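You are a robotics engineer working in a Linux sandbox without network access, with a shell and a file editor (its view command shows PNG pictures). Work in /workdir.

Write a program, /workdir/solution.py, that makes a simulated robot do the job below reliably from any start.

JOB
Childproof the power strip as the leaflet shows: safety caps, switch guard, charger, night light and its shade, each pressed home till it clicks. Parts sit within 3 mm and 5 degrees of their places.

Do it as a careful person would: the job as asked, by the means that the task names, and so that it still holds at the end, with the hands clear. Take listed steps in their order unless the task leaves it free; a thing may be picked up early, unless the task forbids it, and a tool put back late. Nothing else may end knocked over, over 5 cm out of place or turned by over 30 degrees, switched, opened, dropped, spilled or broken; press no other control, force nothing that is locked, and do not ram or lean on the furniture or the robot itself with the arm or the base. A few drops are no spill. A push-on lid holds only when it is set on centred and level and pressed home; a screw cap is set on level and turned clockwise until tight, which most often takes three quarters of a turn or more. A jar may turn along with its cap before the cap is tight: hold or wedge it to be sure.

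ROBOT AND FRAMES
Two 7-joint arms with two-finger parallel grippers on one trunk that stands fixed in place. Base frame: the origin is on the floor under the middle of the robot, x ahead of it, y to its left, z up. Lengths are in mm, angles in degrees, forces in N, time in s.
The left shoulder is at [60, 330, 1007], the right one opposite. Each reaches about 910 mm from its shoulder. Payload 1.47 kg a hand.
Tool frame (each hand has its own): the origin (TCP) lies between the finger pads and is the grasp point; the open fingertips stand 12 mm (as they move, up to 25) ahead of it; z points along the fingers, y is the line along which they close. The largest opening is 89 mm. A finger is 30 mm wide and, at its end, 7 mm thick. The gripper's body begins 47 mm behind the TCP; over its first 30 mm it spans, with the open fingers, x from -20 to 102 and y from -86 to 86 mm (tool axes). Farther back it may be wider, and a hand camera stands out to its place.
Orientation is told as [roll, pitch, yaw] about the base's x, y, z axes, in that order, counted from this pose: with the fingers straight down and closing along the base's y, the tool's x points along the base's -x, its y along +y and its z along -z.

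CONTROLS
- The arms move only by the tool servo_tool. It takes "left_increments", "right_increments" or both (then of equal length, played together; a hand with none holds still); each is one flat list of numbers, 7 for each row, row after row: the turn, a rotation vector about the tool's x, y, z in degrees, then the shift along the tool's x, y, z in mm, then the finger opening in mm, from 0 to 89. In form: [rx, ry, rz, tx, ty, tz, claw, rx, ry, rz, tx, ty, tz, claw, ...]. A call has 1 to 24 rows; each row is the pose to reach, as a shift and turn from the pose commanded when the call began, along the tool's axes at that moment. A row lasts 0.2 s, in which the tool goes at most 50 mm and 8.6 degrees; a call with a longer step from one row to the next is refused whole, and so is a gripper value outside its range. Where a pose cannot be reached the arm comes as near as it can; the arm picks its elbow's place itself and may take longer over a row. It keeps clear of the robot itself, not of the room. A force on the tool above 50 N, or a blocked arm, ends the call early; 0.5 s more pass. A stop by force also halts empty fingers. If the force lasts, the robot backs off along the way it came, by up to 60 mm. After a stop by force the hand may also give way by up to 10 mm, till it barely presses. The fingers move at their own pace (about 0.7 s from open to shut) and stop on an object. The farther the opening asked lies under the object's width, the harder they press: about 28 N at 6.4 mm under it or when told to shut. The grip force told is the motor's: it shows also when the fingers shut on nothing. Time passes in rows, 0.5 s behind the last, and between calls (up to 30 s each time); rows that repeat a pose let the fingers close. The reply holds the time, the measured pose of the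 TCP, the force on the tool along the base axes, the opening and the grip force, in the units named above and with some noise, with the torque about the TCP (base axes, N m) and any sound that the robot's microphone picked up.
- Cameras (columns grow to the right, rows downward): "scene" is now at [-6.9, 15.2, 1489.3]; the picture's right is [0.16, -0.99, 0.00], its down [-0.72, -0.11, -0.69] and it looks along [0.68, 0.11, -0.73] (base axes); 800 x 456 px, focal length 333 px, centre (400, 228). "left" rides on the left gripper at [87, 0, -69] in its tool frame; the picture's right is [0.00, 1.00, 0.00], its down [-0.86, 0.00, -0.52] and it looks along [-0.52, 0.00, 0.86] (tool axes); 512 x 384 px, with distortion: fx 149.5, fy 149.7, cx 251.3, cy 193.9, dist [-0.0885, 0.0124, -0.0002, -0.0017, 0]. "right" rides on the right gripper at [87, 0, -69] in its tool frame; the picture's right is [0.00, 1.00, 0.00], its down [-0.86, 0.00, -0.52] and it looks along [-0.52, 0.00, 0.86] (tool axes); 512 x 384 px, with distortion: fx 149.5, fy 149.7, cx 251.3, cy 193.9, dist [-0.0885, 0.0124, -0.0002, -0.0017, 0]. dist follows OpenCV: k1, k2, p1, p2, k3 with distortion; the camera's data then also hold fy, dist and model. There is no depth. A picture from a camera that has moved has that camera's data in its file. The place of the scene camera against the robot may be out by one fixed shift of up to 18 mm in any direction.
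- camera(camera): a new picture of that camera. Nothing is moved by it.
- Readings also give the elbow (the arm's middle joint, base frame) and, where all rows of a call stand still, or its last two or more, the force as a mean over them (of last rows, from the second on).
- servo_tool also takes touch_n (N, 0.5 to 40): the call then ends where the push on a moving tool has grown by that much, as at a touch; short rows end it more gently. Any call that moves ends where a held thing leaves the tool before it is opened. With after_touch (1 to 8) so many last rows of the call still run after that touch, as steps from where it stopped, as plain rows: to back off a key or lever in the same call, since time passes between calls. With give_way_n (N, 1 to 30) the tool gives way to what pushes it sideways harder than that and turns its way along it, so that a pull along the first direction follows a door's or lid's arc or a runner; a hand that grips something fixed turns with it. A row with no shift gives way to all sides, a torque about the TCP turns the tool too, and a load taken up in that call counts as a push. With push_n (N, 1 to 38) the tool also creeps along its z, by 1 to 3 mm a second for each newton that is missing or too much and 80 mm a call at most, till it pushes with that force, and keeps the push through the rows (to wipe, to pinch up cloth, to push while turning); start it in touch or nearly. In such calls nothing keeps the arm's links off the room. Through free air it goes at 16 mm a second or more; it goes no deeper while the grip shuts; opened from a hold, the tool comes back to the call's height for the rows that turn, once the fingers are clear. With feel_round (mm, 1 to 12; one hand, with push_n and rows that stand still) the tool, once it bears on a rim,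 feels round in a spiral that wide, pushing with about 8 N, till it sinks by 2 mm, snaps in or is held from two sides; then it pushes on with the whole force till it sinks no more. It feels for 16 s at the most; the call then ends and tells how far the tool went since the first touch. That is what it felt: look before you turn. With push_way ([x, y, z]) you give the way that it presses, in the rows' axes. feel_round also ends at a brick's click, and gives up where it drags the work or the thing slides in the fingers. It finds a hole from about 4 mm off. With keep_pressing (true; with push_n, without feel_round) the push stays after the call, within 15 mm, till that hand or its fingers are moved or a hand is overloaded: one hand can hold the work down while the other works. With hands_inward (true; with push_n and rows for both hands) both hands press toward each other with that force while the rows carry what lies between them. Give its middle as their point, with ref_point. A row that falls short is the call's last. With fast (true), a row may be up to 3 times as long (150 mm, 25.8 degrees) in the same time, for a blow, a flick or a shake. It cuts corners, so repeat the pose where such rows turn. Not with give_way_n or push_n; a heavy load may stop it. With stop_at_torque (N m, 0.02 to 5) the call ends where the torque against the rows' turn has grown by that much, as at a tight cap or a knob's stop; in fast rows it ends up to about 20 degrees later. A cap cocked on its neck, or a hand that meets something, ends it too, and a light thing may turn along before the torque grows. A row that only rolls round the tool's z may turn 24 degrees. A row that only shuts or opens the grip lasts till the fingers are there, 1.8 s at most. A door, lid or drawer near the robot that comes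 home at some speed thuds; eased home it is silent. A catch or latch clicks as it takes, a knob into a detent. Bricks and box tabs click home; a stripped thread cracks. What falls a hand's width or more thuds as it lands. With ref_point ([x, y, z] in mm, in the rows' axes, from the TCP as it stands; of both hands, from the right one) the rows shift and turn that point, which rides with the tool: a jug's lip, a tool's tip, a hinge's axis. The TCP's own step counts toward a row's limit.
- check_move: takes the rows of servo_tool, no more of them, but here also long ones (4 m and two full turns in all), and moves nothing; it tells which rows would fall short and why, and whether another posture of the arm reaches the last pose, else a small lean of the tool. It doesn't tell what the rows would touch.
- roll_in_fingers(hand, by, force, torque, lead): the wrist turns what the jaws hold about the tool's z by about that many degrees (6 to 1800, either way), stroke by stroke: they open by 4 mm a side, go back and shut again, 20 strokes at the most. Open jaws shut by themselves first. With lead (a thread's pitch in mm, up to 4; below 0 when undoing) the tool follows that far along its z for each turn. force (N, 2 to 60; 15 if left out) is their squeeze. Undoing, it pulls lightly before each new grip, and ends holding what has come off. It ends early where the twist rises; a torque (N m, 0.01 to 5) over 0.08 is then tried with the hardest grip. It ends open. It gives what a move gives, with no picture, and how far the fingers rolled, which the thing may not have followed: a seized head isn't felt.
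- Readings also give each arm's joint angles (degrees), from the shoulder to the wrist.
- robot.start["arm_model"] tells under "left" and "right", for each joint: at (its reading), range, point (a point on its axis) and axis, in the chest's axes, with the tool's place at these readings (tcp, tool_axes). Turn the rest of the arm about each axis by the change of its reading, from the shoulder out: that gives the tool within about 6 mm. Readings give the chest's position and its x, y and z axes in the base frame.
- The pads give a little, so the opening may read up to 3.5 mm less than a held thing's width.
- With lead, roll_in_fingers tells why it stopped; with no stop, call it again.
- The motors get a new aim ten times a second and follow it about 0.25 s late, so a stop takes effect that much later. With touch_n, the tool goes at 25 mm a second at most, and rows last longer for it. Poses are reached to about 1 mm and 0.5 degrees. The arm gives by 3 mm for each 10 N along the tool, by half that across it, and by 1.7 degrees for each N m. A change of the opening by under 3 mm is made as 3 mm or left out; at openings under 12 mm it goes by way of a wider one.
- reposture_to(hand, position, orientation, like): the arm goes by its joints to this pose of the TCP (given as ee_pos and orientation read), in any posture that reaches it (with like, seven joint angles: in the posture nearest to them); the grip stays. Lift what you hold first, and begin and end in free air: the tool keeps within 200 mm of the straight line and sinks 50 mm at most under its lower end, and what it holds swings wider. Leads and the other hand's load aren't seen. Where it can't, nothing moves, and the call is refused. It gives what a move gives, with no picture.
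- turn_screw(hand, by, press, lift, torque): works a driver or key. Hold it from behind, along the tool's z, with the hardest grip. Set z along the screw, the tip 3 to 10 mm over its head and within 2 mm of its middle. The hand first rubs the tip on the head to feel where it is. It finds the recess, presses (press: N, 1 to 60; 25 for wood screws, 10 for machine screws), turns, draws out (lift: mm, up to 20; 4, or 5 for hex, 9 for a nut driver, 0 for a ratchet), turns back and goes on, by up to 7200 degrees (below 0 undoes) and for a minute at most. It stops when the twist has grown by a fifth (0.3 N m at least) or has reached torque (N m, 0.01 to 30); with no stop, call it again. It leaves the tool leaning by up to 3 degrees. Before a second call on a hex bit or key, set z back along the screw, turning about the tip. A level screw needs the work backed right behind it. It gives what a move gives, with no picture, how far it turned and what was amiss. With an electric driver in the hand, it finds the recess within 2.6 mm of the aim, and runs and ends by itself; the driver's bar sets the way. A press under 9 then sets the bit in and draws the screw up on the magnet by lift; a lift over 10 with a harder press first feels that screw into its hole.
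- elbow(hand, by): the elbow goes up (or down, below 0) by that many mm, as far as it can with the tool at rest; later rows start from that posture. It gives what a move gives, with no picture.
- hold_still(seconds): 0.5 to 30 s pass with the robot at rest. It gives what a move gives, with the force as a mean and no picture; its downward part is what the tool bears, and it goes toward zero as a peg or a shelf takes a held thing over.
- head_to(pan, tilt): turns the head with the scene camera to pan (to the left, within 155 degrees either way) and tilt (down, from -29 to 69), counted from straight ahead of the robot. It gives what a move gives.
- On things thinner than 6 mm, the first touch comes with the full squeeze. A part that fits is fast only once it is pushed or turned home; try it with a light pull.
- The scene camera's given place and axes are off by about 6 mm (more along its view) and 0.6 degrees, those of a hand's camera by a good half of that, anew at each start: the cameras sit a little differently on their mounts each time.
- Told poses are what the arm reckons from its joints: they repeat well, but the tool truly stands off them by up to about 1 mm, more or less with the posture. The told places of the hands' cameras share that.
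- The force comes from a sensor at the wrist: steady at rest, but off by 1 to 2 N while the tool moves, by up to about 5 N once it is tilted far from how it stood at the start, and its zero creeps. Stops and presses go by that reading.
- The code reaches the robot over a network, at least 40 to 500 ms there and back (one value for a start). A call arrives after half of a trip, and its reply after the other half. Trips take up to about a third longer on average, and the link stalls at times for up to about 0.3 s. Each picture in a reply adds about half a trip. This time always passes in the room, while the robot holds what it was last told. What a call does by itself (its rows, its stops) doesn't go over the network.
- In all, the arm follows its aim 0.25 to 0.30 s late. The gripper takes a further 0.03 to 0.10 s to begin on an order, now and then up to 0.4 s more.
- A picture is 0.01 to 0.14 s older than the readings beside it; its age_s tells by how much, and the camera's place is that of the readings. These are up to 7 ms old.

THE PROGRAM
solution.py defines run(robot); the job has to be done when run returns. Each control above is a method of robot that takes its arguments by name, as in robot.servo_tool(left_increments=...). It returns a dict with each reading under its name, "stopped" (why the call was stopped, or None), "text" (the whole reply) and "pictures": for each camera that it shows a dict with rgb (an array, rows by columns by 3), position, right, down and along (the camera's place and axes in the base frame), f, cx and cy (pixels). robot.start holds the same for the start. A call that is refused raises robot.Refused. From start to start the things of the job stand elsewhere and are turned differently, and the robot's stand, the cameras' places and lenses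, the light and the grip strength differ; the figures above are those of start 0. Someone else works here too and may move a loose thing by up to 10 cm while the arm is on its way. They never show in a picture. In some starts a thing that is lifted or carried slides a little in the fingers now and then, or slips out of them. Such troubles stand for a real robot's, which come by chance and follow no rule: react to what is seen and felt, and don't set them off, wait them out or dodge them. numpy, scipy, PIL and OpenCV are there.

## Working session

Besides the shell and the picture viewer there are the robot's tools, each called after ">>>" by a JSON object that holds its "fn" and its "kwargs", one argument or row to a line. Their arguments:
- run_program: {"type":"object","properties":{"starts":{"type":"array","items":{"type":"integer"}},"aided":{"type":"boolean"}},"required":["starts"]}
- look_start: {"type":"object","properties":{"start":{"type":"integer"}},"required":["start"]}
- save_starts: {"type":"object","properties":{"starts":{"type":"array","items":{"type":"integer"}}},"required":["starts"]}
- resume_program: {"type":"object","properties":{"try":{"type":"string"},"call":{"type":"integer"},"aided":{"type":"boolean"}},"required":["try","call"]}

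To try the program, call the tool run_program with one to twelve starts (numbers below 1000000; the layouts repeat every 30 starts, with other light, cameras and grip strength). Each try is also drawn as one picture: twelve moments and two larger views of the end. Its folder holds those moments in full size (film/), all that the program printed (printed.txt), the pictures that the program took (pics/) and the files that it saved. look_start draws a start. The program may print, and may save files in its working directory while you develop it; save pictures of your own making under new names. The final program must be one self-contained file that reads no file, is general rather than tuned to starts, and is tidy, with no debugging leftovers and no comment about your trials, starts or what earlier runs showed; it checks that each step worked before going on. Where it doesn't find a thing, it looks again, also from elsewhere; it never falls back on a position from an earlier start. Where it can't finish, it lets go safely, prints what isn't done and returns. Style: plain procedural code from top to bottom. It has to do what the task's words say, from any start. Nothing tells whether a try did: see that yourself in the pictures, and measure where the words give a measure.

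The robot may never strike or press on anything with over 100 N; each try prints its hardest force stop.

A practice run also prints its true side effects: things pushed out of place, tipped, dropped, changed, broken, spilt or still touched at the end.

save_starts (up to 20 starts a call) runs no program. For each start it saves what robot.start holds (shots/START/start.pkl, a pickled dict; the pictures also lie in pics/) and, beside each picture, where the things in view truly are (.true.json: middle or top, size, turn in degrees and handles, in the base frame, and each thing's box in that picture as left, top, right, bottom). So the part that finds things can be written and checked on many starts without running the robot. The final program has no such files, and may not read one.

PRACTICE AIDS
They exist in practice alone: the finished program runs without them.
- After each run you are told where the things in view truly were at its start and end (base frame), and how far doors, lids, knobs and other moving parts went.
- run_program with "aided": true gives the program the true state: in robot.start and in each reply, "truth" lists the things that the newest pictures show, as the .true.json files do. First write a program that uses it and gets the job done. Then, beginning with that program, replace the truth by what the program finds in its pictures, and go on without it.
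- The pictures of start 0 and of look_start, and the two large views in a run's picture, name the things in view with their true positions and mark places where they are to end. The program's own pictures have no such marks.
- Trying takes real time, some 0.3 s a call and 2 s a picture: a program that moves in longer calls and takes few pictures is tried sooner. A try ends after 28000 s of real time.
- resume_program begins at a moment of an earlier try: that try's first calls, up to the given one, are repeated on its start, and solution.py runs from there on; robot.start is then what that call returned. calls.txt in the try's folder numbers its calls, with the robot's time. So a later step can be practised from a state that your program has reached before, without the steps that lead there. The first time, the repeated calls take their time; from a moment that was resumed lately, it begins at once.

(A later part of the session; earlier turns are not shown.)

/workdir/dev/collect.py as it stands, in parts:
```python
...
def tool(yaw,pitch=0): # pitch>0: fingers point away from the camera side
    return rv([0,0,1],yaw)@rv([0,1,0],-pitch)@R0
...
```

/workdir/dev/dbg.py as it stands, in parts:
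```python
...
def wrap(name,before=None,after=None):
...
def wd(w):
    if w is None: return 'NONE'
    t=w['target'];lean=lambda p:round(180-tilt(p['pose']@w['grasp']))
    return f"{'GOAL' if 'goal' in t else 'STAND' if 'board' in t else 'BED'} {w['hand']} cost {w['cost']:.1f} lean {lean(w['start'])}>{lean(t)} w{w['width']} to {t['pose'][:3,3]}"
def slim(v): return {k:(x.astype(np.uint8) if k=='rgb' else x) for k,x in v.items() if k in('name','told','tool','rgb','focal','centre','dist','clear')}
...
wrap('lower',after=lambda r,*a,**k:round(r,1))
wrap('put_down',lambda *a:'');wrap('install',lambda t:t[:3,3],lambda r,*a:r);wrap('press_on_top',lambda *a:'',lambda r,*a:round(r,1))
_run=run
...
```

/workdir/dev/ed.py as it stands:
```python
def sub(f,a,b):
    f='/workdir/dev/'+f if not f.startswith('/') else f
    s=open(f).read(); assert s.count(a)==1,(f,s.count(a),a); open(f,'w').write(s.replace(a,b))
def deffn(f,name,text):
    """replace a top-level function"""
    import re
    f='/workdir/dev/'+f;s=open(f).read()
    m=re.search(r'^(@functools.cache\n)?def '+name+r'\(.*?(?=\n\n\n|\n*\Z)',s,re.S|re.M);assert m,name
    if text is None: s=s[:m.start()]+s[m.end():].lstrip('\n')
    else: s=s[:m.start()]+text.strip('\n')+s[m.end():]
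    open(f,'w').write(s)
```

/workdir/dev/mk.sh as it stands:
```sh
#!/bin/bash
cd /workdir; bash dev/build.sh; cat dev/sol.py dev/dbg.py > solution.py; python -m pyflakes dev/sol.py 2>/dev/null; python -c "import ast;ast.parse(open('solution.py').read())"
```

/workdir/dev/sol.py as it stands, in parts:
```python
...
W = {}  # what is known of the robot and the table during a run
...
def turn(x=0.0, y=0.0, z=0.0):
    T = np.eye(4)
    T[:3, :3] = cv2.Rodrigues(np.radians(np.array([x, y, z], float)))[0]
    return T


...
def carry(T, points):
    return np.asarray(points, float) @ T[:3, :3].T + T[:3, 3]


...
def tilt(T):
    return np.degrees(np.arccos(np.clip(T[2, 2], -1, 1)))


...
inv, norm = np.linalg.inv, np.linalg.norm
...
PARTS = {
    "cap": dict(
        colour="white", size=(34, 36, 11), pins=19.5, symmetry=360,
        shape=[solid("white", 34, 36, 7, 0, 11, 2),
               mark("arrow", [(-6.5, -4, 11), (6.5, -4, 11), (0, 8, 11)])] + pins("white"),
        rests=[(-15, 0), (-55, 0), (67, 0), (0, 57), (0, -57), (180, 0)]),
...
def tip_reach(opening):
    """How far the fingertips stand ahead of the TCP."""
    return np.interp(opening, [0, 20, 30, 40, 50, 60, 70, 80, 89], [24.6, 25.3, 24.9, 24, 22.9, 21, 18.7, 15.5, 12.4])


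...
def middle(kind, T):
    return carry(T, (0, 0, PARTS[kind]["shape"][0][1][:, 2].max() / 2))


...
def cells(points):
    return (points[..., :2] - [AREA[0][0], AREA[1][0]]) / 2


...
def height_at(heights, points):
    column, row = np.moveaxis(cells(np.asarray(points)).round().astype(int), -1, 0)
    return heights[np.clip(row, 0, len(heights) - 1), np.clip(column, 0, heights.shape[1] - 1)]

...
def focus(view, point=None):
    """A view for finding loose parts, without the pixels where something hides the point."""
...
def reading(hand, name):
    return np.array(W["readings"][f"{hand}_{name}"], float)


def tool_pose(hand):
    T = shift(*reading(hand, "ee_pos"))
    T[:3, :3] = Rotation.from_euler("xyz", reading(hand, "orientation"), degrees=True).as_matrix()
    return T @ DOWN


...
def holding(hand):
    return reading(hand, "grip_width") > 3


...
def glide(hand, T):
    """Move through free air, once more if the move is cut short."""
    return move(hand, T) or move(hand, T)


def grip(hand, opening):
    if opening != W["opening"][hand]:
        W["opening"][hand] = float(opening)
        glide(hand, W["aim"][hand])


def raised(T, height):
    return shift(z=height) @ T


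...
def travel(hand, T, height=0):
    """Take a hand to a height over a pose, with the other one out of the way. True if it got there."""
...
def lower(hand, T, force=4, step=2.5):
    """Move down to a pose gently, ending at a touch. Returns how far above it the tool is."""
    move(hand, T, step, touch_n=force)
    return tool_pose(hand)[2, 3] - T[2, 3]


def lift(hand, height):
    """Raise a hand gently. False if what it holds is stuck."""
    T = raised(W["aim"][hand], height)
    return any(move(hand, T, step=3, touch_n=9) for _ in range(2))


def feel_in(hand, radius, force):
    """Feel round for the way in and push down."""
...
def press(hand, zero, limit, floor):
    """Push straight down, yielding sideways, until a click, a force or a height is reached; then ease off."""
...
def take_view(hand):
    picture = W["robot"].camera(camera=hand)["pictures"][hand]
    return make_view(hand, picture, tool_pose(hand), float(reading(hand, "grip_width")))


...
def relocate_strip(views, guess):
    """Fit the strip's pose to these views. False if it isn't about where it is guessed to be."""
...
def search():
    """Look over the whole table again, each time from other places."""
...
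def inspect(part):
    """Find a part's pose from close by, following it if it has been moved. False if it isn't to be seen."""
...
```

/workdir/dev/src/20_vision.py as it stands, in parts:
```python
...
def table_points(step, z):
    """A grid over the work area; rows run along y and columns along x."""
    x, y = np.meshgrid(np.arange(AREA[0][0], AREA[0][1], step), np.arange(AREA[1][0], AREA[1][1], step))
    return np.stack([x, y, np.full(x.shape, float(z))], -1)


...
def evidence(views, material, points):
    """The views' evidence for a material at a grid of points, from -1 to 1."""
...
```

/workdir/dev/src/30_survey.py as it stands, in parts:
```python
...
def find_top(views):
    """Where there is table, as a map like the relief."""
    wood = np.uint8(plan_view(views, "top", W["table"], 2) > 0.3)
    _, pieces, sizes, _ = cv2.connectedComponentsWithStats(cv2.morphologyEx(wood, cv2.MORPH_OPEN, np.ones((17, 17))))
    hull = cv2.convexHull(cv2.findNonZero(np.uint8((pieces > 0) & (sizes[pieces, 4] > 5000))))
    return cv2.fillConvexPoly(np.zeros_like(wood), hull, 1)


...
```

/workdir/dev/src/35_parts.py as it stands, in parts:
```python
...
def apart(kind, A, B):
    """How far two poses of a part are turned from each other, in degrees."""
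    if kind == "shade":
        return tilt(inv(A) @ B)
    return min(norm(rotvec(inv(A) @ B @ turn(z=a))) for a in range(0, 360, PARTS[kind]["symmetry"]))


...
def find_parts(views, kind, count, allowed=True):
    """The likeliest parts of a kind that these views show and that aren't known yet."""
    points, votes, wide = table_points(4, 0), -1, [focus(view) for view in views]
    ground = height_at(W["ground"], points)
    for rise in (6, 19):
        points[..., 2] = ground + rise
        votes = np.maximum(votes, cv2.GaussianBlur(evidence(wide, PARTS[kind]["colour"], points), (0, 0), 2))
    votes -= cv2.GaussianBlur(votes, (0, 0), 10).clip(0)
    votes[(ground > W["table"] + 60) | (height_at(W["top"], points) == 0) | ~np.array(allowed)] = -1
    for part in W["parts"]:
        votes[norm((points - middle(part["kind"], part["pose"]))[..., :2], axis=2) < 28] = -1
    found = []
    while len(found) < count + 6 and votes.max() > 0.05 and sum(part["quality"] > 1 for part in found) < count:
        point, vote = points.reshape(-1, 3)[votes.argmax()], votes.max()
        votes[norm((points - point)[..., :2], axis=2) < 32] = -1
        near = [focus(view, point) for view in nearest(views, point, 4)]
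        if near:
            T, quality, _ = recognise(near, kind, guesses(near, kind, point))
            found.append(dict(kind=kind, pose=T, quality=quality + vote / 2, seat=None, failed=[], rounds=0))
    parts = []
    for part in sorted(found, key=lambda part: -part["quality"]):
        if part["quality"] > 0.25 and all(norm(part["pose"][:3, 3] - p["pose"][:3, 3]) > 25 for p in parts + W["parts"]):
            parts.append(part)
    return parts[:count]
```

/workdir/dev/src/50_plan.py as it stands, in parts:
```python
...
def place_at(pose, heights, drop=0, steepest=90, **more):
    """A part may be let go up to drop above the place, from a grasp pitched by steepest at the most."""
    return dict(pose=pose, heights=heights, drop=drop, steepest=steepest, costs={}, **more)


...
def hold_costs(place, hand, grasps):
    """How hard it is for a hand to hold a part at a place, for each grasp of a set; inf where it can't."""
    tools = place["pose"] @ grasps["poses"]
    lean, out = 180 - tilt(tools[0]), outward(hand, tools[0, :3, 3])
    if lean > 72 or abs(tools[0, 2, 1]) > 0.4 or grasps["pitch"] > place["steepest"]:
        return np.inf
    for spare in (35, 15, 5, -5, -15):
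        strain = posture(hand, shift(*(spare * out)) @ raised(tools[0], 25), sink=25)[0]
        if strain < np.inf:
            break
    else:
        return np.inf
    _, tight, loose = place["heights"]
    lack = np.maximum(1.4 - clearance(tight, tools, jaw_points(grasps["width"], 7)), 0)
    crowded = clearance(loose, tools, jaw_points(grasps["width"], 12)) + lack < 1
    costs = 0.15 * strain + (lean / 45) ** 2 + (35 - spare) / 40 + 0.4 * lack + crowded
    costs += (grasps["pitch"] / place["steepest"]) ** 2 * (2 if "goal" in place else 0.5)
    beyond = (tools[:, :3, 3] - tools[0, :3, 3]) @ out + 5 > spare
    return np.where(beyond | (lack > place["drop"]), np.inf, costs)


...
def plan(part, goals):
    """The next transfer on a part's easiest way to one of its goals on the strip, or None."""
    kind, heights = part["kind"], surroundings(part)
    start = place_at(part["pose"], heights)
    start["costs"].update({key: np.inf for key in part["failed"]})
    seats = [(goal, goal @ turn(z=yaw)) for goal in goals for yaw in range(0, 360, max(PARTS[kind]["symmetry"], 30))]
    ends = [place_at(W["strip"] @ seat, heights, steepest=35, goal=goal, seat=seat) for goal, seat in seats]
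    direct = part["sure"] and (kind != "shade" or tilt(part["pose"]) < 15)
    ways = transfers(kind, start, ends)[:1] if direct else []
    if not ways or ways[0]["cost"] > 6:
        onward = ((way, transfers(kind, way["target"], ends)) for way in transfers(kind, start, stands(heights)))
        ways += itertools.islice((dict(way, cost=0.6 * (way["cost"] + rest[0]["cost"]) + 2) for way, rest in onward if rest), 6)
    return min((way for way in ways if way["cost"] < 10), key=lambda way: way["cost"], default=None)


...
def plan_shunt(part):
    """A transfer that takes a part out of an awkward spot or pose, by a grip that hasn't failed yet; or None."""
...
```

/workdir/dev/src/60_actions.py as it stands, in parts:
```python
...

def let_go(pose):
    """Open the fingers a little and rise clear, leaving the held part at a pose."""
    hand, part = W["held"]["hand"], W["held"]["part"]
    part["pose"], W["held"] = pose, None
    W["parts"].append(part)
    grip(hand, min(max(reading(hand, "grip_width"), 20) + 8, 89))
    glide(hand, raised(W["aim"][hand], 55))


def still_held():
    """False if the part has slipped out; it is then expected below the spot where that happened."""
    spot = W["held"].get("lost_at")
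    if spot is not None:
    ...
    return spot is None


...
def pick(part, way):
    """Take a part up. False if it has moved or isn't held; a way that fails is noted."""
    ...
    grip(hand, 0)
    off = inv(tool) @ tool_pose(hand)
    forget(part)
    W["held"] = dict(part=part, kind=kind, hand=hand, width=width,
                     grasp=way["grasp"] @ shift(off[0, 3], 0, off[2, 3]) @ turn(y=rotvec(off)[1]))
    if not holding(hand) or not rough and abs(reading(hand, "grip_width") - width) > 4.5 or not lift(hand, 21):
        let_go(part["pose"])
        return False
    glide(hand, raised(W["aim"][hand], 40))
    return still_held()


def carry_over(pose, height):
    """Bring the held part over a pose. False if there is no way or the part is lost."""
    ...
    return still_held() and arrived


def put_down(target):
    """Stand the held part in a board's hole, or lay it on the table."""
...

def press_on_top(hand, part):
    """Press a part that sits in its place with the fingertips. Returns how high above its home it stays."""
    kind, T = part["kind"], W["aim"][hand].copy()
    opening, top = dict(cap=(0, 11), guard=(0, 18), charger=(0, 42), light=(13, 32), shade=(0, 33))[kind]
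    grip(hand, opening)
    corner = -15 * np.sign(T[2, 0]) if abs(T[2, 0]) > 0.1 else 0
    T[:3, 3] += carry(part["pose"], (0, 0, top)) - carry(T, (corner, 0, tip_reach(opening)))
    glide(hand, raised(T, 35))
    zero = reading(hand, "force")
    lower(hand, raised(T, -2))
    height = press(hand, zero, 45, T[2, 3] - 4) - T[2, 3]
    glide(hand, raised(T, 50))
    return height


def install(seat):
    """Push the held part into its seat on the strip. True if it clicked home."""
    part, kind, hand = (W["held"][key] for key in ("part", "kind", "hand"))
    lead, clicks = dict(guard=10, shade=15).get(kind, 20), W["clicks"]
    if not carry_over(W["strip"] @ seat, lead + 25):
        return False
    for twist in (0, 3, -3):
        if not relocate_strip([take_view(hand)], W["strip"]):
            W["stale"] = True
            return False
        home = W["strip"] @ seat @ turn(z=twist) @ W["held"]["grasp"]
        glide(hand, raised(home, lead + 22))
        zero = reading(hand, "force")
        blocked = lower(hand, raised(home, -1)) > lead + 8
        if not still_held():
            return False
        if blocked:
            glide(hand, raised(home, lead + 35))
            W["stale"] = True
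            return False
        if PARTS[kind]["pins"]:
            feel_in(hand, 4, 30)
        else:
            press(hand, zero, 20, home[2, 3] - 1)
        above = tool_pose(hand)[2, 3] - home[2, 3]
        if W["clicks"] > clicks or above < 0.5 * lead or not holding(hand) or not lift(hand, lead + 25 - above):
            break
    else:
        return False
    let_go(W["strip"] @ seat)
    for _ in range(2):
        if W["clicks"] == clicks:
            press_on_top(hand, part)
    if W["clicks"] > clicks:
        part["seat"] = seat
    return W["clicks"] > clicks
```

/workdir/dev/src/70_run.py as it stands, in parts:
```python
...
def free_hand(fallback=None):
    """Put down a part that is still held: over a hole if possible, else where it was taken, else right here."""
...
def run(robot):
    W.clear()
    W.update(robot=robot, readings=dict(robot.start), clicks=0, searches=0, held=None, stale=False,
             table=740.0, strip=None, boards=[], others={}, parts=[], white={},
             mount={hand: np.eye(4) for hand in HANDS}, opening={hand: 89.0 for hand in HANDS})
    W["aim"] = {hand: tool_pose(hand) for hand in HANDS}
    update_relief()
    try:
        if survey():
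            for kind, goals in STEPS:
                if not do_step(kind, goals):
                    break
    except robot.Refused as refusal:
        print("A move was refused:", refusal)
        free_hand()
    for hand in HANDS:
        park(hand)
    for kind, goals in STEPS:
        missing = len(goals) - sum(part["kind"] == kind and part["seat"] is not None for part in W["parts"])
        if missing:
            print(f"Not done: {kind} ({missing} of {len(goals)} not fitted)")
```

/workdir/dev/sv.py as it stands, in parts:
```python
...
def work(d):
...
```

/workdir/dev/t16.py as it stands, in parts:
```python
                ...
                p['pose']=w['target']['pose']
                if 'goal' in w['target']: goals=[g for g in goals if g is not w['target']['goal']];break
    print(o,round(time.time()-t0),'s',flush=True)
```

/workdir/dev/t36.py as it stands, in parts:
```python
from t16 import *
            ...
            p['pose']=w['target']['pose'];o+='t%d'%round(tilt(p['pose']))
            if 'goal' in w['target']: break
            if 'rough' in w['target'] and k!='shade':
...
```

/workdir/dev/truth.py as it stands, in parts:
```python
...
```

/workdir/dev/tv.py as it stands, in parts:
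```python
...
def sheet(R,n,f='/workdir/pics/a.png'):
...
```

View /workdir/pics/a.png

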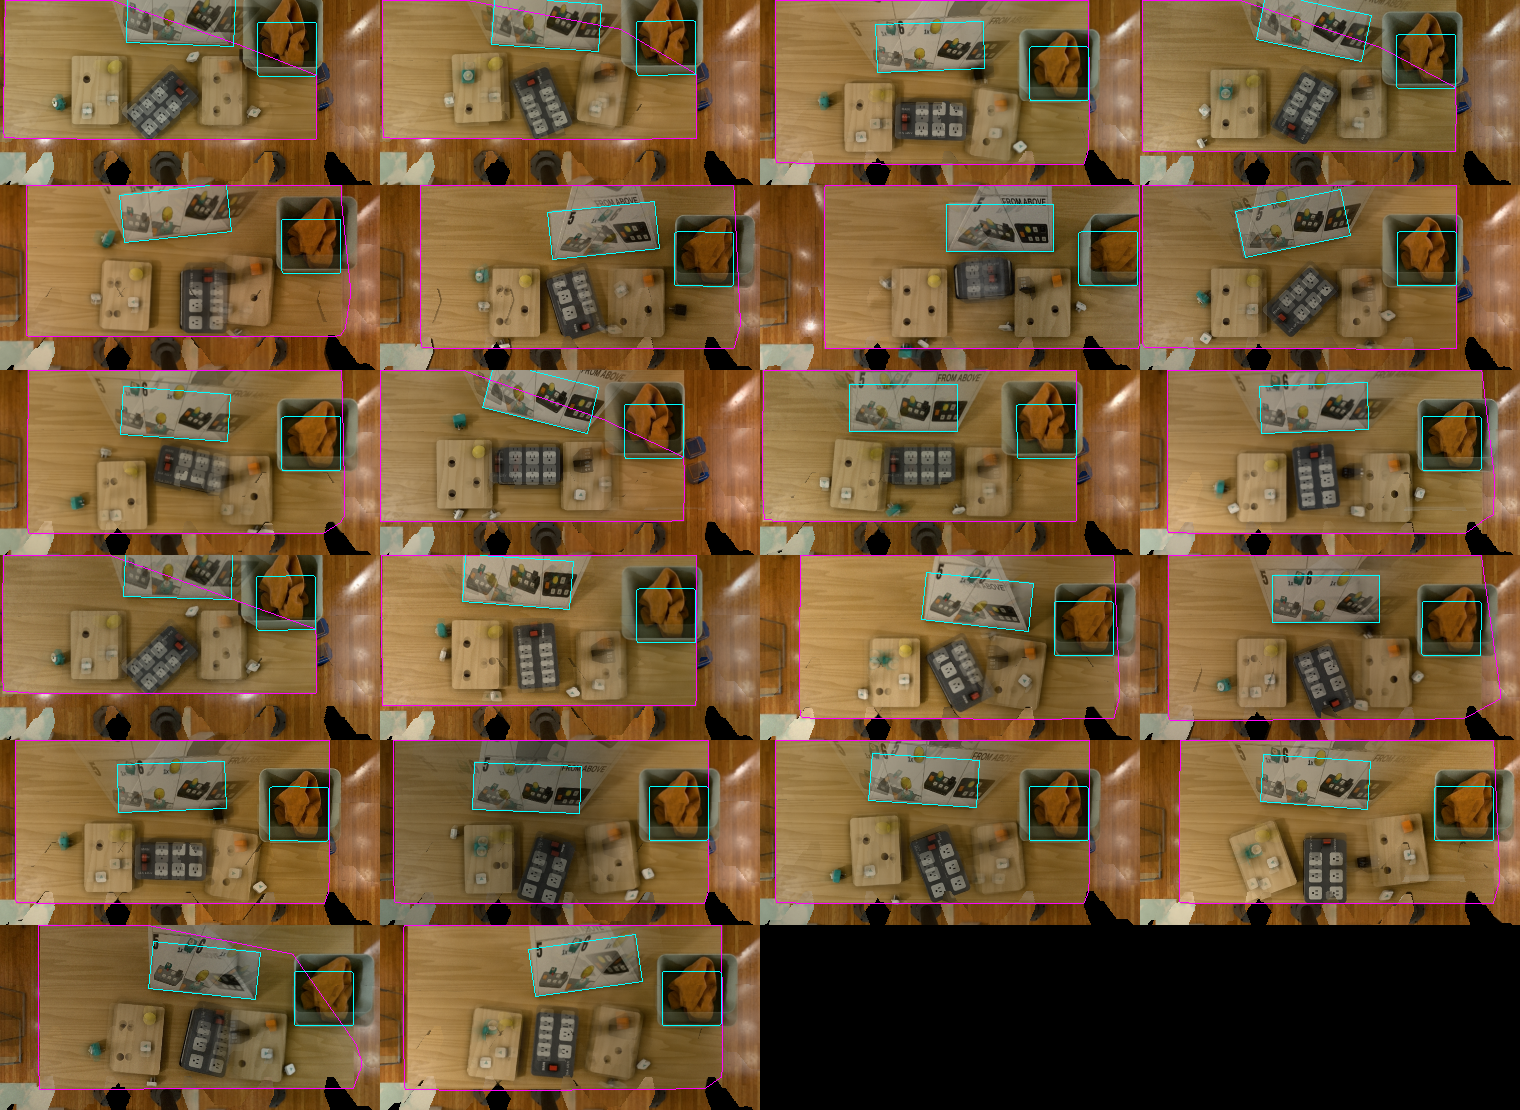

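```bash
cd /workdir/dev && python - <<'P'
from ed import *
sub('src/30_survey.py','''    hull = cv2.convexHull(cv2.findNonZero(np.uint8((pieces > 0) & (sizes[pieces, 4] > 5000))))
    return cv2.fillConvexPoly(np.zeros_like(wood), hull, 1)''','''    box = cv2.boxPoints(cv2.minAreaRect(cv2.findNonZero(np.uint8((pieces > 0) & (sizes[pieces, 4] > 5000)))))
    return cv2.fillConvexPoly(np.zeros_like(wood), box.astype(np.int32), 1)''')
P
bash mk.sh; grep 'find_parts' ../runs/021_start76/log.txt | head -5 | cut -c1-260; cat > t39.py <<'P'
from sv import *
r0=sol.recognise
def rec(v,k,p):
    r=r0(v,k,p);print(k,middle(k,r[0]),round(tilt(r[0])),round(r[1],2));return r
sol.recognise=rec
print(work(glob.glob('/workdir/runs/'+sys.argv[1])[0])[0]);print([(p['kind'],round(p['quality'],2)) for p in W['parts']])
P
python t39.py 021_start76
```

```text
  63.4 c34  >find_parts ['guard', '1.31 guard@[ 765.5 -178.8  775. ] y102 t0']
  63.4 c34  >find_parts ['shade', '1.28 shade@[765.3 320.5 782.8] y-3 t0']
  63.4 c34  >find_parts ['light', '1.28 light@[724.8 415.9 775.5] y-93 t0']
  63.4 c34  >find_parts ['charger', '1.17 charger@[725.7 -84.3 777. ] y-84 t0']
  63.4 c34  >find_parts ['cap', '1.28 cap@[653.8 491.1 752.6] y43 t15', '1.14 cap@[606.  -84.6 761.8] y-95 t0', '0.81 cap@[532.1 502.4 750.7] y-154 t54', '0.76 cap@[ 793.7 -241.5  753.8] y-1 t65']
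guard [ 765.59 -179.15  775.2 ] 0 0.89
shade [764.9  320.99 783.29] 0 0.93
light [724.84 415.97 777.94] 0 0.86
charger [725.22 -84.06 786.95] 0 0.74
cap [605.4  -84.19 772.07] 0 0.92
cap [651.95 493.16 762.66] 15 0.86
cap [529.64 507.12 759.15] 67 0.47
021_start76 12s 249MB ONLY 7
[('guard', np.float64(1.36)), ('shade', np.float64(1.42)), ('light', np.float64(1.29)), ('charger', np.float64(1.15)), ('cap', np.float64(1.33)), ('cap', np.float64(1.26)), ('cap', np.float64(0.74))]
```

```bash
cd /workdir/dev && cat > t40.py <<'P'
from sv import *
f0=sol.find_parts;R=[]
def fp(views,kind,count,*a):
    if kind==sys.argv[2]:
        points,votes,wide=table_points(4,0),-1,[focus(v) for v in views];ground=height_at(W['ground'],points)
        for rise in(6,19):
            points[...,2]=ground+rise;votes=np.maximum(votes,cv2.GaussianBlur(evidence(wide,PARTS[kind]['colour'],points),(0,0),2))
        s=cv2.GaussianBlur(votes,(0,0),10);c=np.array(sys.argv[3:5],float);i,j=(cells(c)/2).astype(int)[::-1];print(votes[i-4:i+5,j-4:j+5],s[i,j])
        R.append(cv2.resize(np.rot90((np.dstack([votes,votes,s])*127+127).clip(0,255).astype(np.uint8)[::-1],1),None,fx=3,fy=3));sheet(R,1)
    return f0(views,kind,count,*a)
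sol.find_parts=fp
work(glob.glob('/workdir/runs/'+sys.argv[1])[0])
P
python t40.py 021_start76 cap 792 -243
```

```text
[[-0.62 -0.52 -0.37 -0.24 -0.15 -0.09 -0.07 -0.08 -0.13]
 [-0.53 -0.38 -0.27 -0.15 -0.04  0.02  0.05  0.04 -0.03]
 [-0.48 -0.31 -0.17 -0.07 -0.02  0.    0.01 -0.01 -0.08]
 [-0.5  -0.32 -0.18 -0.09 -0.04 -0.02 -0.04 -0.1  -0.2 ]
 [-0.58 -0.42 -0.3  -0.21 -0.17 -0.17 -0.2  -0.26 -0.36]
 [-0.68 -0.56 -0.46 -0.39 -0.36 -0.37 -0.4  -0.44 -0.5 ]
 [-0.76 -0.67 -0.6  -0.55 -0.54 -0.49 -0.47 -0.47 -0.51]
 [-0.81 -0.74 -0.69 -0.65 -0.59 -0.54 -0.5  -0.49 -0.5 ]
 [-0.83 -0.78 -0.74 -0.73 -0.68 -0.63 -0.58 -0.53 -0.52]] -0.73784566
```

```bash
cd /workdir/dev && python - <<'P'
from ed import *
sub('src/35_parts.py','''    votes -= cv2.GaussianBlur(votes, (0, 0), 10).clip(0)
''','''    votes -= np.interp(cv2.GaussianBlur(votes, (0, 0), 10), [-1, -0.4, 0, 1], [-0.25, 0, 0, 1])
''')
f='src/60_actions.py'
sub(f,'''    glide(hand, raised(W["aim"][hand], 40))
    return still_held()''','''    glide(hand, raised(W["aim"][hand], max(40, min(height_at(W["bulk"], tool[:3, 3]) - W["table"], 80))))
    return still_held()''')
deffn(f,'press_on_top','''def press_on_top(hand, part, seat, highest):
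    """Press a part that sits in its seat home with the fingertips, unless it stands too high to be in.

    Returns how far above its home it stays.
    """
    kind, T, clicks = part["kind"], W["aim"][hand].copy(), W["clicks"]
    opening, top = dict(cap=(0, 11), guard=(0, 18), charger=(0, 42), light=(13, 32), shade=(0, 33))[kind]
    grip(hand, opening)
    corner = -15 * np.sign(T[2, 0]) if abs(T[2, 0]) > 0.1 else 0
    T[:3, 3] += carry(W["strip"] @ seat, (0, 0, top)) - carry(T, (corner, 0, tip_reach(opening)))
    glide(hand, raised(T, 45))
    zero = reading(hand, "force")
    height = lower(hand, raised(T, -2)) - 2
    if height < highest:
        height = press(hand, zero, 45, T[2, 3] - 4) - T[2, 3]
    glide(hand, raised(T, 50))
    if W["clicks"] > clicks:
        part.update(seat=seat, pose=W["strip"] @ seat)
    return height''')
deffn(f,'install','''def install(seat):
    """Push the held part into its seat on the strip. It is still held afterwards if it found no way in."""
    part, kind, hand = (W["held"][key] for key in ("part", "kind", "hand"))
    lead, clicks = LEAD[kind], W["clicks"]
    if not carry_over(W["strip"] @ seat, lead + 25):
        return
    if not relocate_strip([take_view(hand)], W["strip"]):
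        W["stale"] = True
        return
    home = W["strip"] @ seat @ W["held"]["grasp"]
    glide(hand, raised(home, lead + 22))
    zero = reading(hand, "force")
    blocked = lower(hand, raised(home, -1)) > lead + 8
    if not still_held():
        return
    if blocked:
        W["stale"] = True
    elif PARTS[kind]["pins"]:
        feel_in(hand, 4, 30)
    else:
        press(hand, zero, 20, home[2, 3] - 1)
    above = tool_pose(hand)[2, 3] - home[2, 3]
    if W["clicks"] == clicks and above > 0.5 * lead and holding(hand) and lift(hand, 15):
        glide(hand, raised(home, lead + 35))
        return
    let_go(W["strip"] @ seat)
    if W["clicks"] > clicks:
        part["seat"] = seat
    else:
        press_on_top(hand, part, seat, 0.45 * lead)


def finish(part, way):
    """Press home a part that is seen to sit in its place. One that the full force can't push deeper is home."""
    hand, seat = way["hand"], way["target"]["seat"]
    part["failed"].append(("pressed",))
    if travel(hand, way["target"]["pose"] @ way["grasp"], 70):
        if press_on_top(hand, part, seat, 0.7 * LEAD[part["kind"]]) < 0.3:
            part.update(seat=seat, pose=W["strip"] @ seat)''')
sub(f,'''def let_go(pose):''','''LEAD = dict(cap=20, guard=10, charger=20, light=20, shade=12)  # how far above its home a part begins to enter


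def let_go(pose):''')
deffn('src/70_run.py','advance','''def sits_in(part, goal):
    """Whether a part stands upright and the right way round in its place on the strip, home or not."""
    home = W["strip"] @ goal
    offset = (inv(home) @ part["pose"])[:3, 3]
    return norm(offset[:2]) < 3.5 and -3 < offset[2] < 0.7 * LEAD[part["kind"]] and apart(part["kind"], home, part["pose"]) < 8


def advance(kind, goals):
    """Bring a loose part of a kind one step nearer to one of the goals."""
    loose = [part for part in W["parts"] if part["kind"] == kind and part["seat"] is None]
    if not loose or W["stale"]:
        return search()
    part = min(loose, key=lambda part: (part["rounds"] // 4, part["rounds"] % 4 == 0, tilt(part["pose"])))
    part["rounds"] += 1
    if not inspect(part):
        return search()
    upright = tilt(part["pose"]) < 20
    part["sure"] |= upright and part["rounds"] > 2
    entered = [goal for goal in goals if sits_in(part, goal) and ("pressed",) not in part["failed"]]
    way = plan(part, entered or goals) or plan_shunt(part)
    if way is None:
        part["failed"] = []
    elif entered and "seat" in way["target"]:
        finish(part, way)
    elif pick(part, way):
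        if "seat" not in way["target"]:
            put_down(way["target"])
        elif upright or abs(reading(way["hand"], "grip_width") - way["width"]) < 1.3:
            install(way["target"]["seat"])
        free_hand(way["start"])''')
deffn('src/70_run.py','do_step','''def vacant(kind, goals):
    """The goals at which no part of a kind has been fitted."""
    seats = [part["seat"] for part in W["parts"] if part["kind"] == kind and part["seat"] is not None]
    return [goal for goal in goals if all(norm((goal - seat)[:3, 3]) > 1 for seat in seats)]


def do_step(kind, goals):
    """Fit parts of a kind at all of these goals. True if each has clicked home."""
    for _ in range(12 + 5 * len(goals)):
        advance(kind, vacant(kind, goals))
        if not vacant(kind, goals):
            return True
    return False''')
sub('src/70_run.py','''        missing = len(goals) - sum(part["kind"] == kind and part["seat"] is not None for part in W["parts"])
        if missing:
            print(f"Not done: {kind} ({missing} of {len(goals)} not fitted)")''','''        if vacant(kind, goals):
            print(f"Not done: {kind} ({len(vacant(kind, goals))} of {len(goals)} not fitted)")''')
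f='src/50_plan.py'
sub(f,'''    seats = [(goal, goal @ turn(z=yaw)) for goal in goals for yaw in range(0, 360, max(PARTS[kind]["symmetry"], 30))]
    ends = [place_at(W["strip"] @ seat, heights, steepest=35, goal=goal, seat=seat) for goal, seat in seats]
''','''    seats = [goal @ turn(z=yaw) for goal in goals for yaw in range(0, 360, max(PARTS[kind]["symmetry"], 30))]
    ends = [place_at(W["strip"] @ seat, heights, steepest=35, seat=seat) for seat in seats]
''')
sub(f,'(2 if "goal" in place else 0.5)','(2 if "seat" in place else 0.5)')
sub('dbg.py',"'GOAL' if 'goal' in t","'GOAL' if 'seat' in t")
sub('dbg.py',"wrap('install',lambda t:t[:3,3],lambda r,*a:r)","wrap('finish',lambda *a:'FINISH');wrap('install',lambda t:(D.update(part=W['held']['part']),t[:3,3])[1],lambda r,*a:D['part']['seat'] is not None)")
P
sed -i "s/'goal' in/'seat' in/g; s/goals=\[g for g in goals if g is not w\['target'\]\['goal'\]\]/goals=[g for g in goals if norm((g-w['target']['seat'])[:3,3])>1]/" t16.py t36.py; sed -i 's/STUCK/STUCK|FINISH/' sm.sh
bash mk.sh;time python sv.py 021 018 020
```

```text
021_start60 14s 213MB cha q0.86 e11 | BOARD e2
021_start64 13s 223MB 
021_start67 12s 224MB 
021_start76 17s 225MB 
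021_start78 12s 225MB 
021_start79 18s 225MB cha q1.23 e20
021_start81 18s 225MB cap q0.93 e5 | cap q0.90 e5
021_start82 13s 225MB 
021_start84 22s 225MB 
021_start85 11s 225MB 
021_start86 12s 225MB 
021_start88 13s 226MB 
018_start0 22s 225MB 
018_start1 15s 227MB cap q0.48 e4
018_start11 18s 227MB cha q1.02 e20
018_start3 12s 227MB 
018_start7 11s 227MB 
018_start9 16s 227MB 
020_start36 11s 227MB 
020_start40 12s 227MB 
020_start44 13s 228MB 
020_start47 16s 227MB cha q1.05 e19
real	2m48.662s
user	5m22.419s
sys	0m0.792s
```

>>> {"fn": "run_program", "kwargs": {
  "starts": [60,67,64,88,85,66,68,70,72,73],
  "aided": true
}}

```text
start 60: the program ran to its end; ended at 731 s after 330 calls; force stops 0; side effects: none; picture: runs/022_start60/film.png
truly, at the start (base frame, mm): power strip middle [674.0, 121.0, 767.0], turned 134.0 degrees; outlet safety cap middle [700.0, 325.0, 761.0], turned 3.0 degrees; outlet safety cap middle [857.0, -7.0, 752.0], turned -30.0 degrees; outlet safety cap middle [654.0, -262.0, 752.0], turned 56.0 degrees; switch guard middle [815.0, -180.0, 775.0], turned -78.0 degrees; wall charger middle [847.0, -249.0, 761.0], turned -88.0 degrees; plug-in night light middle [680.0, 515.0, 762.0], turned 23.0 degrees; night light shade middle [815.0, 320.0, 782.0], turned -90.0 degrees; left plug parts board middle [730.0, 370.0, 753.0], turned -90.0 degrees
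truly, at the end (base frame, mm): power strip middle [673.0, 121.0, 767.0], turned 134.0 degrees; outlet safety cap middle [640.0, 203.0, 782.0], turned 134.0 degrees; outlet safety cap middle [630.0, 116.0, 782.0], turned 134.0 degrees; outlet safety cap middle [718.0, 123.0, 782.0], turned 134.0 degrees; outlet safety cap middle [679.0, 163.0, 782.0], turned 134.0 degrees; switch guard middle [731.0, 59.0, 795.0], turned -46.0 degrees; wall charger middle [591.0, 156.0, 797.0], turned 134.0 degrees; plug-in night light middle [669.0, 76.0, 796.0], turned 134.0 degrees; night light shade middle [669.0, 76.0, 827.0], turned -138.0 degrees
calls 330 pics 63 cpu 68 fitted 8

start 67: the program ran to its end; ended at 508 s after 318 calls; force stops 0; side effects: none; picture: runs/022_start67/film.png
truly, at the start (base frame, mm): power strip middle [616.0, 85.0, 767.0], turned -92.0 degrees; outlet safety cap middle [555.0, 365.0, 761.0], turned -86.0 degrees; outlet safety cap middle [600.0, 275.0, 761.0], turned 3.0 degrees; outlet safety cap middle [509.0, -288.0, 752.0], turned -45.0 degrees; outlet safety cap middle [568.0, -216.0, 761.0], turned 174.0 degrees; switch guard middle [682.0, -236.0, 775.0], turned -86.0 degrees; wall charger middle [788.0, -115.0, 759.0], turned 47.0 degrees; plug-in night light middle [688.0, 490.0, 762.0], turned 1.0 degrees; night light shade middle [715.0, 270.0, 782.0], turned -90.0 degrees; right plug parts board middle [604.0, -175.0, 753.0], turned -98.0 degrees; left plug parts board middle [630.0, 320.0, 753.0], turned -90.0 degrees
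truly, at the end (base frame, mm): power strip middle [616.0, 85.0, 767.0], turned -91.0 degrees; outlet safety cap middle [582.0, 60.0, 782.0], turned -91.0 degrees; outlet safety cap middle [583.0, 116.0, 782.0], turned -91.0 degrees; outlet safety cap middle [650.0, 58.0, 782.0], turned -91.0 degrees; outlet safety cap middle [581.0, 4.0, 782.0], turned -91.0 degrees; switch guard middle [618.0, 170.0, 795.0], turned -91.0 degrees; wall charger middle [649.0, 2.0, 797.0], turned -91.0 degrees; plug-in night light middle [651.0, 114.0, 796.0], turned -91.0 degrees; night light shade middle [651.0, 114.0, 827.0], turned -123.0 degrees; left plug parts board middle [630.0, 320.0, 753.0], turned -90.0 degrees
calls 318 pics 63 cpu 56 fitted 8

start 64: the program ran to its end; ended at 447 s after 280 calls; force stops 0; side effects: none; picture: runs/022_start64/film.png
truly, at the start (base frame, mm): power strip middle [681.0, 117.0, 767.0], turned -158.0 degrees; outlet safety cap middle [696.0, 474.0, 753.0], turned 100.0 degrees; outlet safety cap middle [710.0, 315.0, 761.0], turned 5.0 degrees; outlet safety cap middle [661.0, -75.0, 761.0], turned -104.0 degrees; outlet safety cap middle [692.0, -170.0, 761.0], turned 173.0 degrees; switch guard middle [805.0, -193.0, 775.0], turned -87.0 degrees; wall charger middle [780.0, -93.0, 777.0], turned -93.0 degrees; plug-in night light middle [781.0, 408.0, 775.0], turned -91.0 degrees; night light shade middle [825.0, 314.0, 782.0], turned -88.0 degrees; right plug parts board middle [728.0, -130.0, 753.0], turned -99.0 degrees
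truly, at the end (base frame, mm): power strip middle [681.0, 117.0, 767.0], turned -158.0 degrees; outlet safety cap middle [669.0, 76.0, 782.0], turned -158.0 degrees; outlet safety cap middle [696.0, 160.0, 782.0], turned -158.0 degrees; outlet safety cap middle [644.0, 139.0, 782.0], turned -158.0 degrees; outlet safety cap middle [592.0, 118.0, 781.0], turned -158.0 degrees; switch guard middle [760.0, 148.0, 795.0], turned 22.0 degrees; wall charger middle [617.0, 55.0, 797.0], turned -158.0 degrees; plug-in night light middle [721.0, 96.0, 795.0], turned -158.0 degrees; night light shade middle [721.0, 96.0, 827.0], turned -125.0 degrees
calls 280 pics 53 cpu 43 fitted 8

start 88: the program ran to its end; ended at 619 s after 336 calls; force stops 0; side effects: none; picture: runs/022_start88/film.png
truly, at the start (base frame, mm): power strip middle [667.0, 68.0, 767.0], turned -174.0 degrees; outlet safety cap middle [541.0, 385.0, 752.0], turned -155.0 degrees; outlet safety cap middle [600.0, 225.0, 761.0], turned 3.0 degrees; outlet safety cap middle [538.0, -101.0, 755.0], turned -178.0 degrees; outlet safety cap middle [608.0, -358.0, 752.0], turned 71.0 degrees; switch guard middle [715.0, -280.0, 775.0], turned -78.0 degrees; wall charger middle [687.0, -78.0, 759.0], turned -106.0 degrees; plug-in night light middle [626.0, 434.0, 761.0], turned 42.0 degrees; night light shade middle [715.0, 220.0, 782.0], turned -90.0 degrees; right plug parts board middle [630.0, -230.0, 753.0], turned -90.0 degrees; left plug parts board middle [630.0, 270.0, 753.0], turned -90.0 degrees
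truly, at the end (base frame, mm): power strip middle [667.0, 68.0, 767.0], turned -174.0 degrees; outlet safety cap middle [693.0, 105.0, 782.0], turned -174.0 degrees; outlet safety cap middle [582.0, 93.0, 781.0], turned -174.0 degrees; outlet safety cap middle [638.0, 99.0, 782.0], turned -174.0 degrees; outlet safety cap middle [645.0, 31.0, 782.0], turned -174.0 degrees; switch guard middle [752.0, 76.0, 795.0], turned 6.0 degrees; wall charger middle [589.0, 25.0, 797.0], turned -174.0 degrees; plug-in night light middle [700.0, 37.0, 795.0], turned -174.0 degrees; night light shade middle [700.0, 37.0, 827.0], turned -94.0 degrees
calls 336 pics 61 cpu 59 fitted 8

start 85: the program ran to its end; ended at 610 s after 348 calls; force stops 0; side effects: none; picture: runs/022_start85/film.png
truly, at the start (base frame, mm): power strip middle [710.0, 170.0, 767.0], turned -90.0 degrees; outlet safety cap middle [530.0, 448.0, 752.0], turned -117.0 degrees; outlet safety cap middle [528.0, 310.0, 752.0], turned 23.0 degrees; outlet safety cap middle [597.0, -21.0, 761.0], turned -95.0 degrees; outlet safety cap middle [643.0, -111.0, 761.0], turned -178.0 degrees; switch guard middle [758.0, -115.0, 775.0], turned -78.0 degrees; wall charger middle [717.0, -20.0, 777.0], turned -84.0 degrees; plug-in night light middle [879.0, 435.0, 761.0], turned -164.0 degrees; night light shade middle [765.0, 370.0, 782.0], turned -90.0 degrees; right plug parts board middle [672.0, -66.0, 753.0], turned -90.0 degrees
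truly, at the end (base frame, mm): power strip middle [710.0, 170.0, 767.0], turned -90.0 degrees; outlet safety cap middle [676.0, 88.0, 782.0], turned -90.0 degrees; outlet safety cap middle [744.0, 144.0, 783.0], turned -90.0 degrees; outlet safety cap middle [676.0, 200.0, 782.0], turned -90.0 degrees; outlet safety cap middle [676.0, 144.0, 782.0], turned -90.0 degrees; switch guard middle [710.0, 255.0, 795.0], turned -90.0 degrees; wall charger middle [744.0, 88.0, 797.0], turned -90.0 degrees; plug-in night light middle [744.0, 200.0, 795.0], turned -90.0 degrees; night light shade middle [744.0, 200.0, 827.0], turned -96.0 degrees; left plug parts board middle [680.0, 420.0, 753.0], turned -90.0 degrees
calls 348 pics 58 cpu 56 fitted 8

start 66: the program ran to its end; ended at 491 s after 281 calls; force stops 0; side effects: none; picture: runs/022_start66/film.png
truly, at the start (base frame, mm): power strip middle [602.0, 55.0, 767.0], turned -160.0 degrees; outlet safety cap middle [577.0, 334.0, 761.0], turned -83.0 degrees; outlet safety cap middle [466.0, 215.0, 752.0], turned 87.0 degrees; outlet safety cap middle [549.0, -156.0, 761.0], turned -90.0 degrees; outlet safety cap middle [602.0, -242.0, 761.0], turned -173.0 degrees; switch guard middle [717.0, -238.0, 775.0], turned -73.0 degrees; wall charger middle [669.0, -146.0, 777.0], turned -79.0 degrees; plug-in night light middle [558.0, 446.0, 761.0], turned 95.0 degrees; night light shade middle [742.0, 248.0, 782.0], turned -87.0 degrees; left plug parts board middle [655.0, 293.0, 753.0], turned -87.0 degrees
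truly, at the end (base frame, mm): power strip middle [601.0, 55.0, 767.0], turned -160.0 degrees; outlet safety cap middle [565.0, 78.0, 782.0], turned -160.0 degrees; outlet safety cap middle [618.0, 97.0, 782.0], turned -160.0 degrees; outlet safety cap middle [512.0, 59.0, 782.0], turned -160.0 degrees; outlet safety cap middle [588.0, 14.0, 782.0], turned -160.0 degrees; switch guard middle [681.0, 84.0, 795.0], turned 20.0 degrees; wall charger middle [536.0, -5.0, 797.0], turned -160.0 degrees; plug-in night light middle [641.0, 33.0, 795.0], turned -160.0 degrees; night light shade middle [641.0, 33.0, 827.0], turned -129.0 degrees
calls 281 pics 52 cpu 44 fitted 8

start 68: the program ran to its end; ended at 541 s after 288 calls; force stops 0; side effects: none; picture: runs/022_start68/film.png
truly, at the start (base frame, mm): power strip middle [660.0, 70.0, 767.0], turned -90.0 degrees; outlet safety cap middle [536.0, 370.0, 761.0], turned -89.0 degrees; outlet safety cap middle [576.0, 278.0, 761.0], turned 0.0 degrees; outlet safety cap middle [485.0, -253.0, 752.0], turned 111.0 degrees; outlet safety cap middle [611.0, -222.0, 761.0], turned -176.0 degrees; switch guard middle [726.0, -223.0, 775.0], turned -76.0 degrees; wall charger middle [683.0, -130.0, 777.0], turned -82.0 degrees; plug-in night light middle [620.0, 474.0, 762.0], turned 68.0 degrees; night light shade middle [690.0, 267.0, 782.0], turned -93.0 degrees; left plug parts board middle [608.0, 322.0, 753.0], turned -93.0 degrees
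truly, at the end (base frame, mm): power strip middle [660.0, 70.0, 767.0], turned -90.0 degrees; outlet safety cap middle [626.0, 100.0, 782.0], turned -90.0 degrees; outlet safety cap middle [626.0, 44.0, 782.0], turned -90.0 degrees; outlet safety cap middle [694.0, 44.0, 782.0], turned -90.0 degrees; outlet safety cap middle [626.0, -12.0, 782.0], turned -90.0 degrees; switch guard middle [660.0, 155.0, 795.0], turned -90.0 degrees; wall charger middle [694.0, -12.0, 797.0], turned -90.0 degrees; plug-in night light middle [694.0, 100.0, 795.0], turned -90.0 degrees; night light shade middle [694.0, 100.0, 827.0], turned -122.0 degrees; left plug parts board middle [608.0, 322.0, 753.0], turned -93.0 degrees
calls 288 pics 54 cpu 60 fitted 8

start 70: the program ran to its end; ended at 456 s after 280 calls; force stops 0; side effects: none; picture: runs/022_start70/film.png
truly, at the start (base frame, mm): power strip middle [586.0, 35.0, 767.0], turned 180.0 degrees; outlet safety cap middle [532.0, 282.0, 761.0], turned -66.0 degrees; outlet safety cap middle [605.0, 213.0, 761.0], turned 23.0 degrees; outlet safety cap middle [489.0, -234.0, 752.0], turned -119.0 degrees; outlet safety cap middle [632.0, -335.0, 761.0], turned -171.0 degrees; switch guard middle [747.0, -326.0, 775.0], turned -71.0 degrees; wall charger middle [610.0, -140.0, 759.0], turned -141.0 degrees; plug-in night light middle [645.0, 323.0, 775.0], turned -73.0 degrees; night light shade middle [715.0, 248.0, 782.0], turned -70.0 degrees; right plug parts board middle [657.0, -286.0, 753.0], turned -83.0 degrees; left plug parts board middle [618.0, 266.0, 753.0], turned -70.0 degrees
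truly, at the end (base frame, mm): power strip middle [586.0, 35.0, 767.0], turned 180.0 degrees; outlet safety cap middle [504.0, 69.0, 782.0], turned 180.0 degrees; outlet safety cap middle [560.0, 69.0, 782.0], turned 180.0 degrees; outlet safety cap middle [616.0, 69.0, 782.0], turned 180.0 degrees; outlet safety cap middle [560.0, 1.0, 782.0], turned 180.0 degrees; switch guard middle [671.0, 35.0, 795.0], turned 0.0 degrees; wall charger middle [504.0, 1.0, 797.0], turned 180.0 degrees; plug-in night light middle [616.0, 1.0, 796.0], turned 180.0 degrees; night light shade middle [616.0, 1.0, 827.0], turned -103.0 degrees
calls 280 pics 52 cpu 45 fitted 8

start 72: the program ran to its end; ended at 594 s after 285 calls; force stops 0; side effects: none; picture: runs/022_start72/film.png
truly, at the start (base frame, mm): power strip middle [659.0, 17.0, 767.0], turned -5.0 degrees; outlet safety cap middle [551.0, 267.0, 761.0], turned -76.0 degrees; outlet safety cap middle [611.0, 187.0, 761.0], turned 13.0 degrees; outlet safety cap middle [483.0, -167.0, 753.0], turned -99.0 degrees; outlet safety cap middle [478.0, -292.0, 752.0], turned 7.0 degrees; switch guard middle [720.0, -297.0, 775.0], turned -81.0 degrees; wall charger middle [685.0, -200.0, 777.0], turned -87.0 degrees; plug-in night light middle [669.0, 289.0, 775.0], turned -83.0 degrees; night light shade middle [725.0, 202.0, 782.0], turned -80.0 degrees; left plug parts board middle [632.0, 236.0, 753.0], turned -80.0 degrees; right plug parts board middle [638.0, -243.0, 753.0], turned -93.0 degrees
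truly, at the end (base frame, mm): power strip middle [659.0, 17.0, 767.0], turned -5.0 degrees; outlet safety cap middle [626.0, -15.0, 782.0], turned -5.0 degrees; outlet safety cap middle [688.0, 48.0, 782.0], turned -5.0 degrees; outlet safety cap middle [682.0, -19.0, 782.0], turned -5.0 degrees; outlet safety cap middle [738.0, -24.0, 782.0], turned -5.0 degrees; switch guard middle [574.0, 24.0, 795.0], turned -5.0 degrees; wall charger middle [743.0, 44.0, 797.0], turned -5.0 degrees; plug-in night light middle [632.0, 53.0, 795.0], turned -5.0 degrees; night light shade middle [632.0, 53.0, 827.0], turned -93.0 degrees
calls 285 pics 57 cpu 59 fitted 8

start 73: the program ran to its end; ended at 683 s after 304 calls; force stops 0; side effects: none; picture: runs/022_start73/film.png
truly, at the start (base frame, mm): power strip middle [572.0, 137.0, 767.0], turned 12.0 degrees; outlet safety cap middle [622.0, 544.0, 752.0], turned 89.0 degrees; outlet safety cap middle [749.0, 276.0, 752.0], turned 100.0 degrees; outlet safety cap middle [602.0, -127.0, 761.0], turned 110.0 degrees; outlet safety cap middle [636.0, -207.0, 752.0], turned -71.0 degrees; switch guard middle [715.0, -130.0, 775.0], turned -78.0 degrees; wall charger middle [675.0, -35.0, 777.0], turned -84.0 degrees; plug-in night light middle [471.0, 572.0, 761.0], turned -57.0 degrees; night light shade middle [715.0, 370.0, 782.0], turned -90.0 degrees; left plug parts board middle [630.0, 420.0, 753.0], turned -90.0 degrees
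truly, at the end (base frame, mm): power strip middle [572.0, 137.0, 767.0], turned 12.0 degrees; outlet safety cap middle [605.0, 109.0, 782.0], turned 12.0 degrees; outlet safety cap middle [659.0, 121.0, 782.0], turned 12.0 degrees; outlet safety cap middle [550.0, 97.0, 782.0], turned 12.0 degrees; outlet safety cap middle [590.0, 175.0, 782.0], turned 12.0 degrees; switch guard middle [489.0, 119.0, 795.0], turned 12.0 degrees; wall charger middle [645.0, 187.0, 797.0], turned 12.0 degrees; plug-in night light middle [536.0, 163.0, 795.0], turned 12.0 degrees; night light shade middle [536.0, 163.0, 827.0], turned -103.0 degrees; left plug parts board middle [630.0, 420.0, 753.0], turned -90.0 degrees
calls 304 pics 62 cpu 79 fitted 8
```

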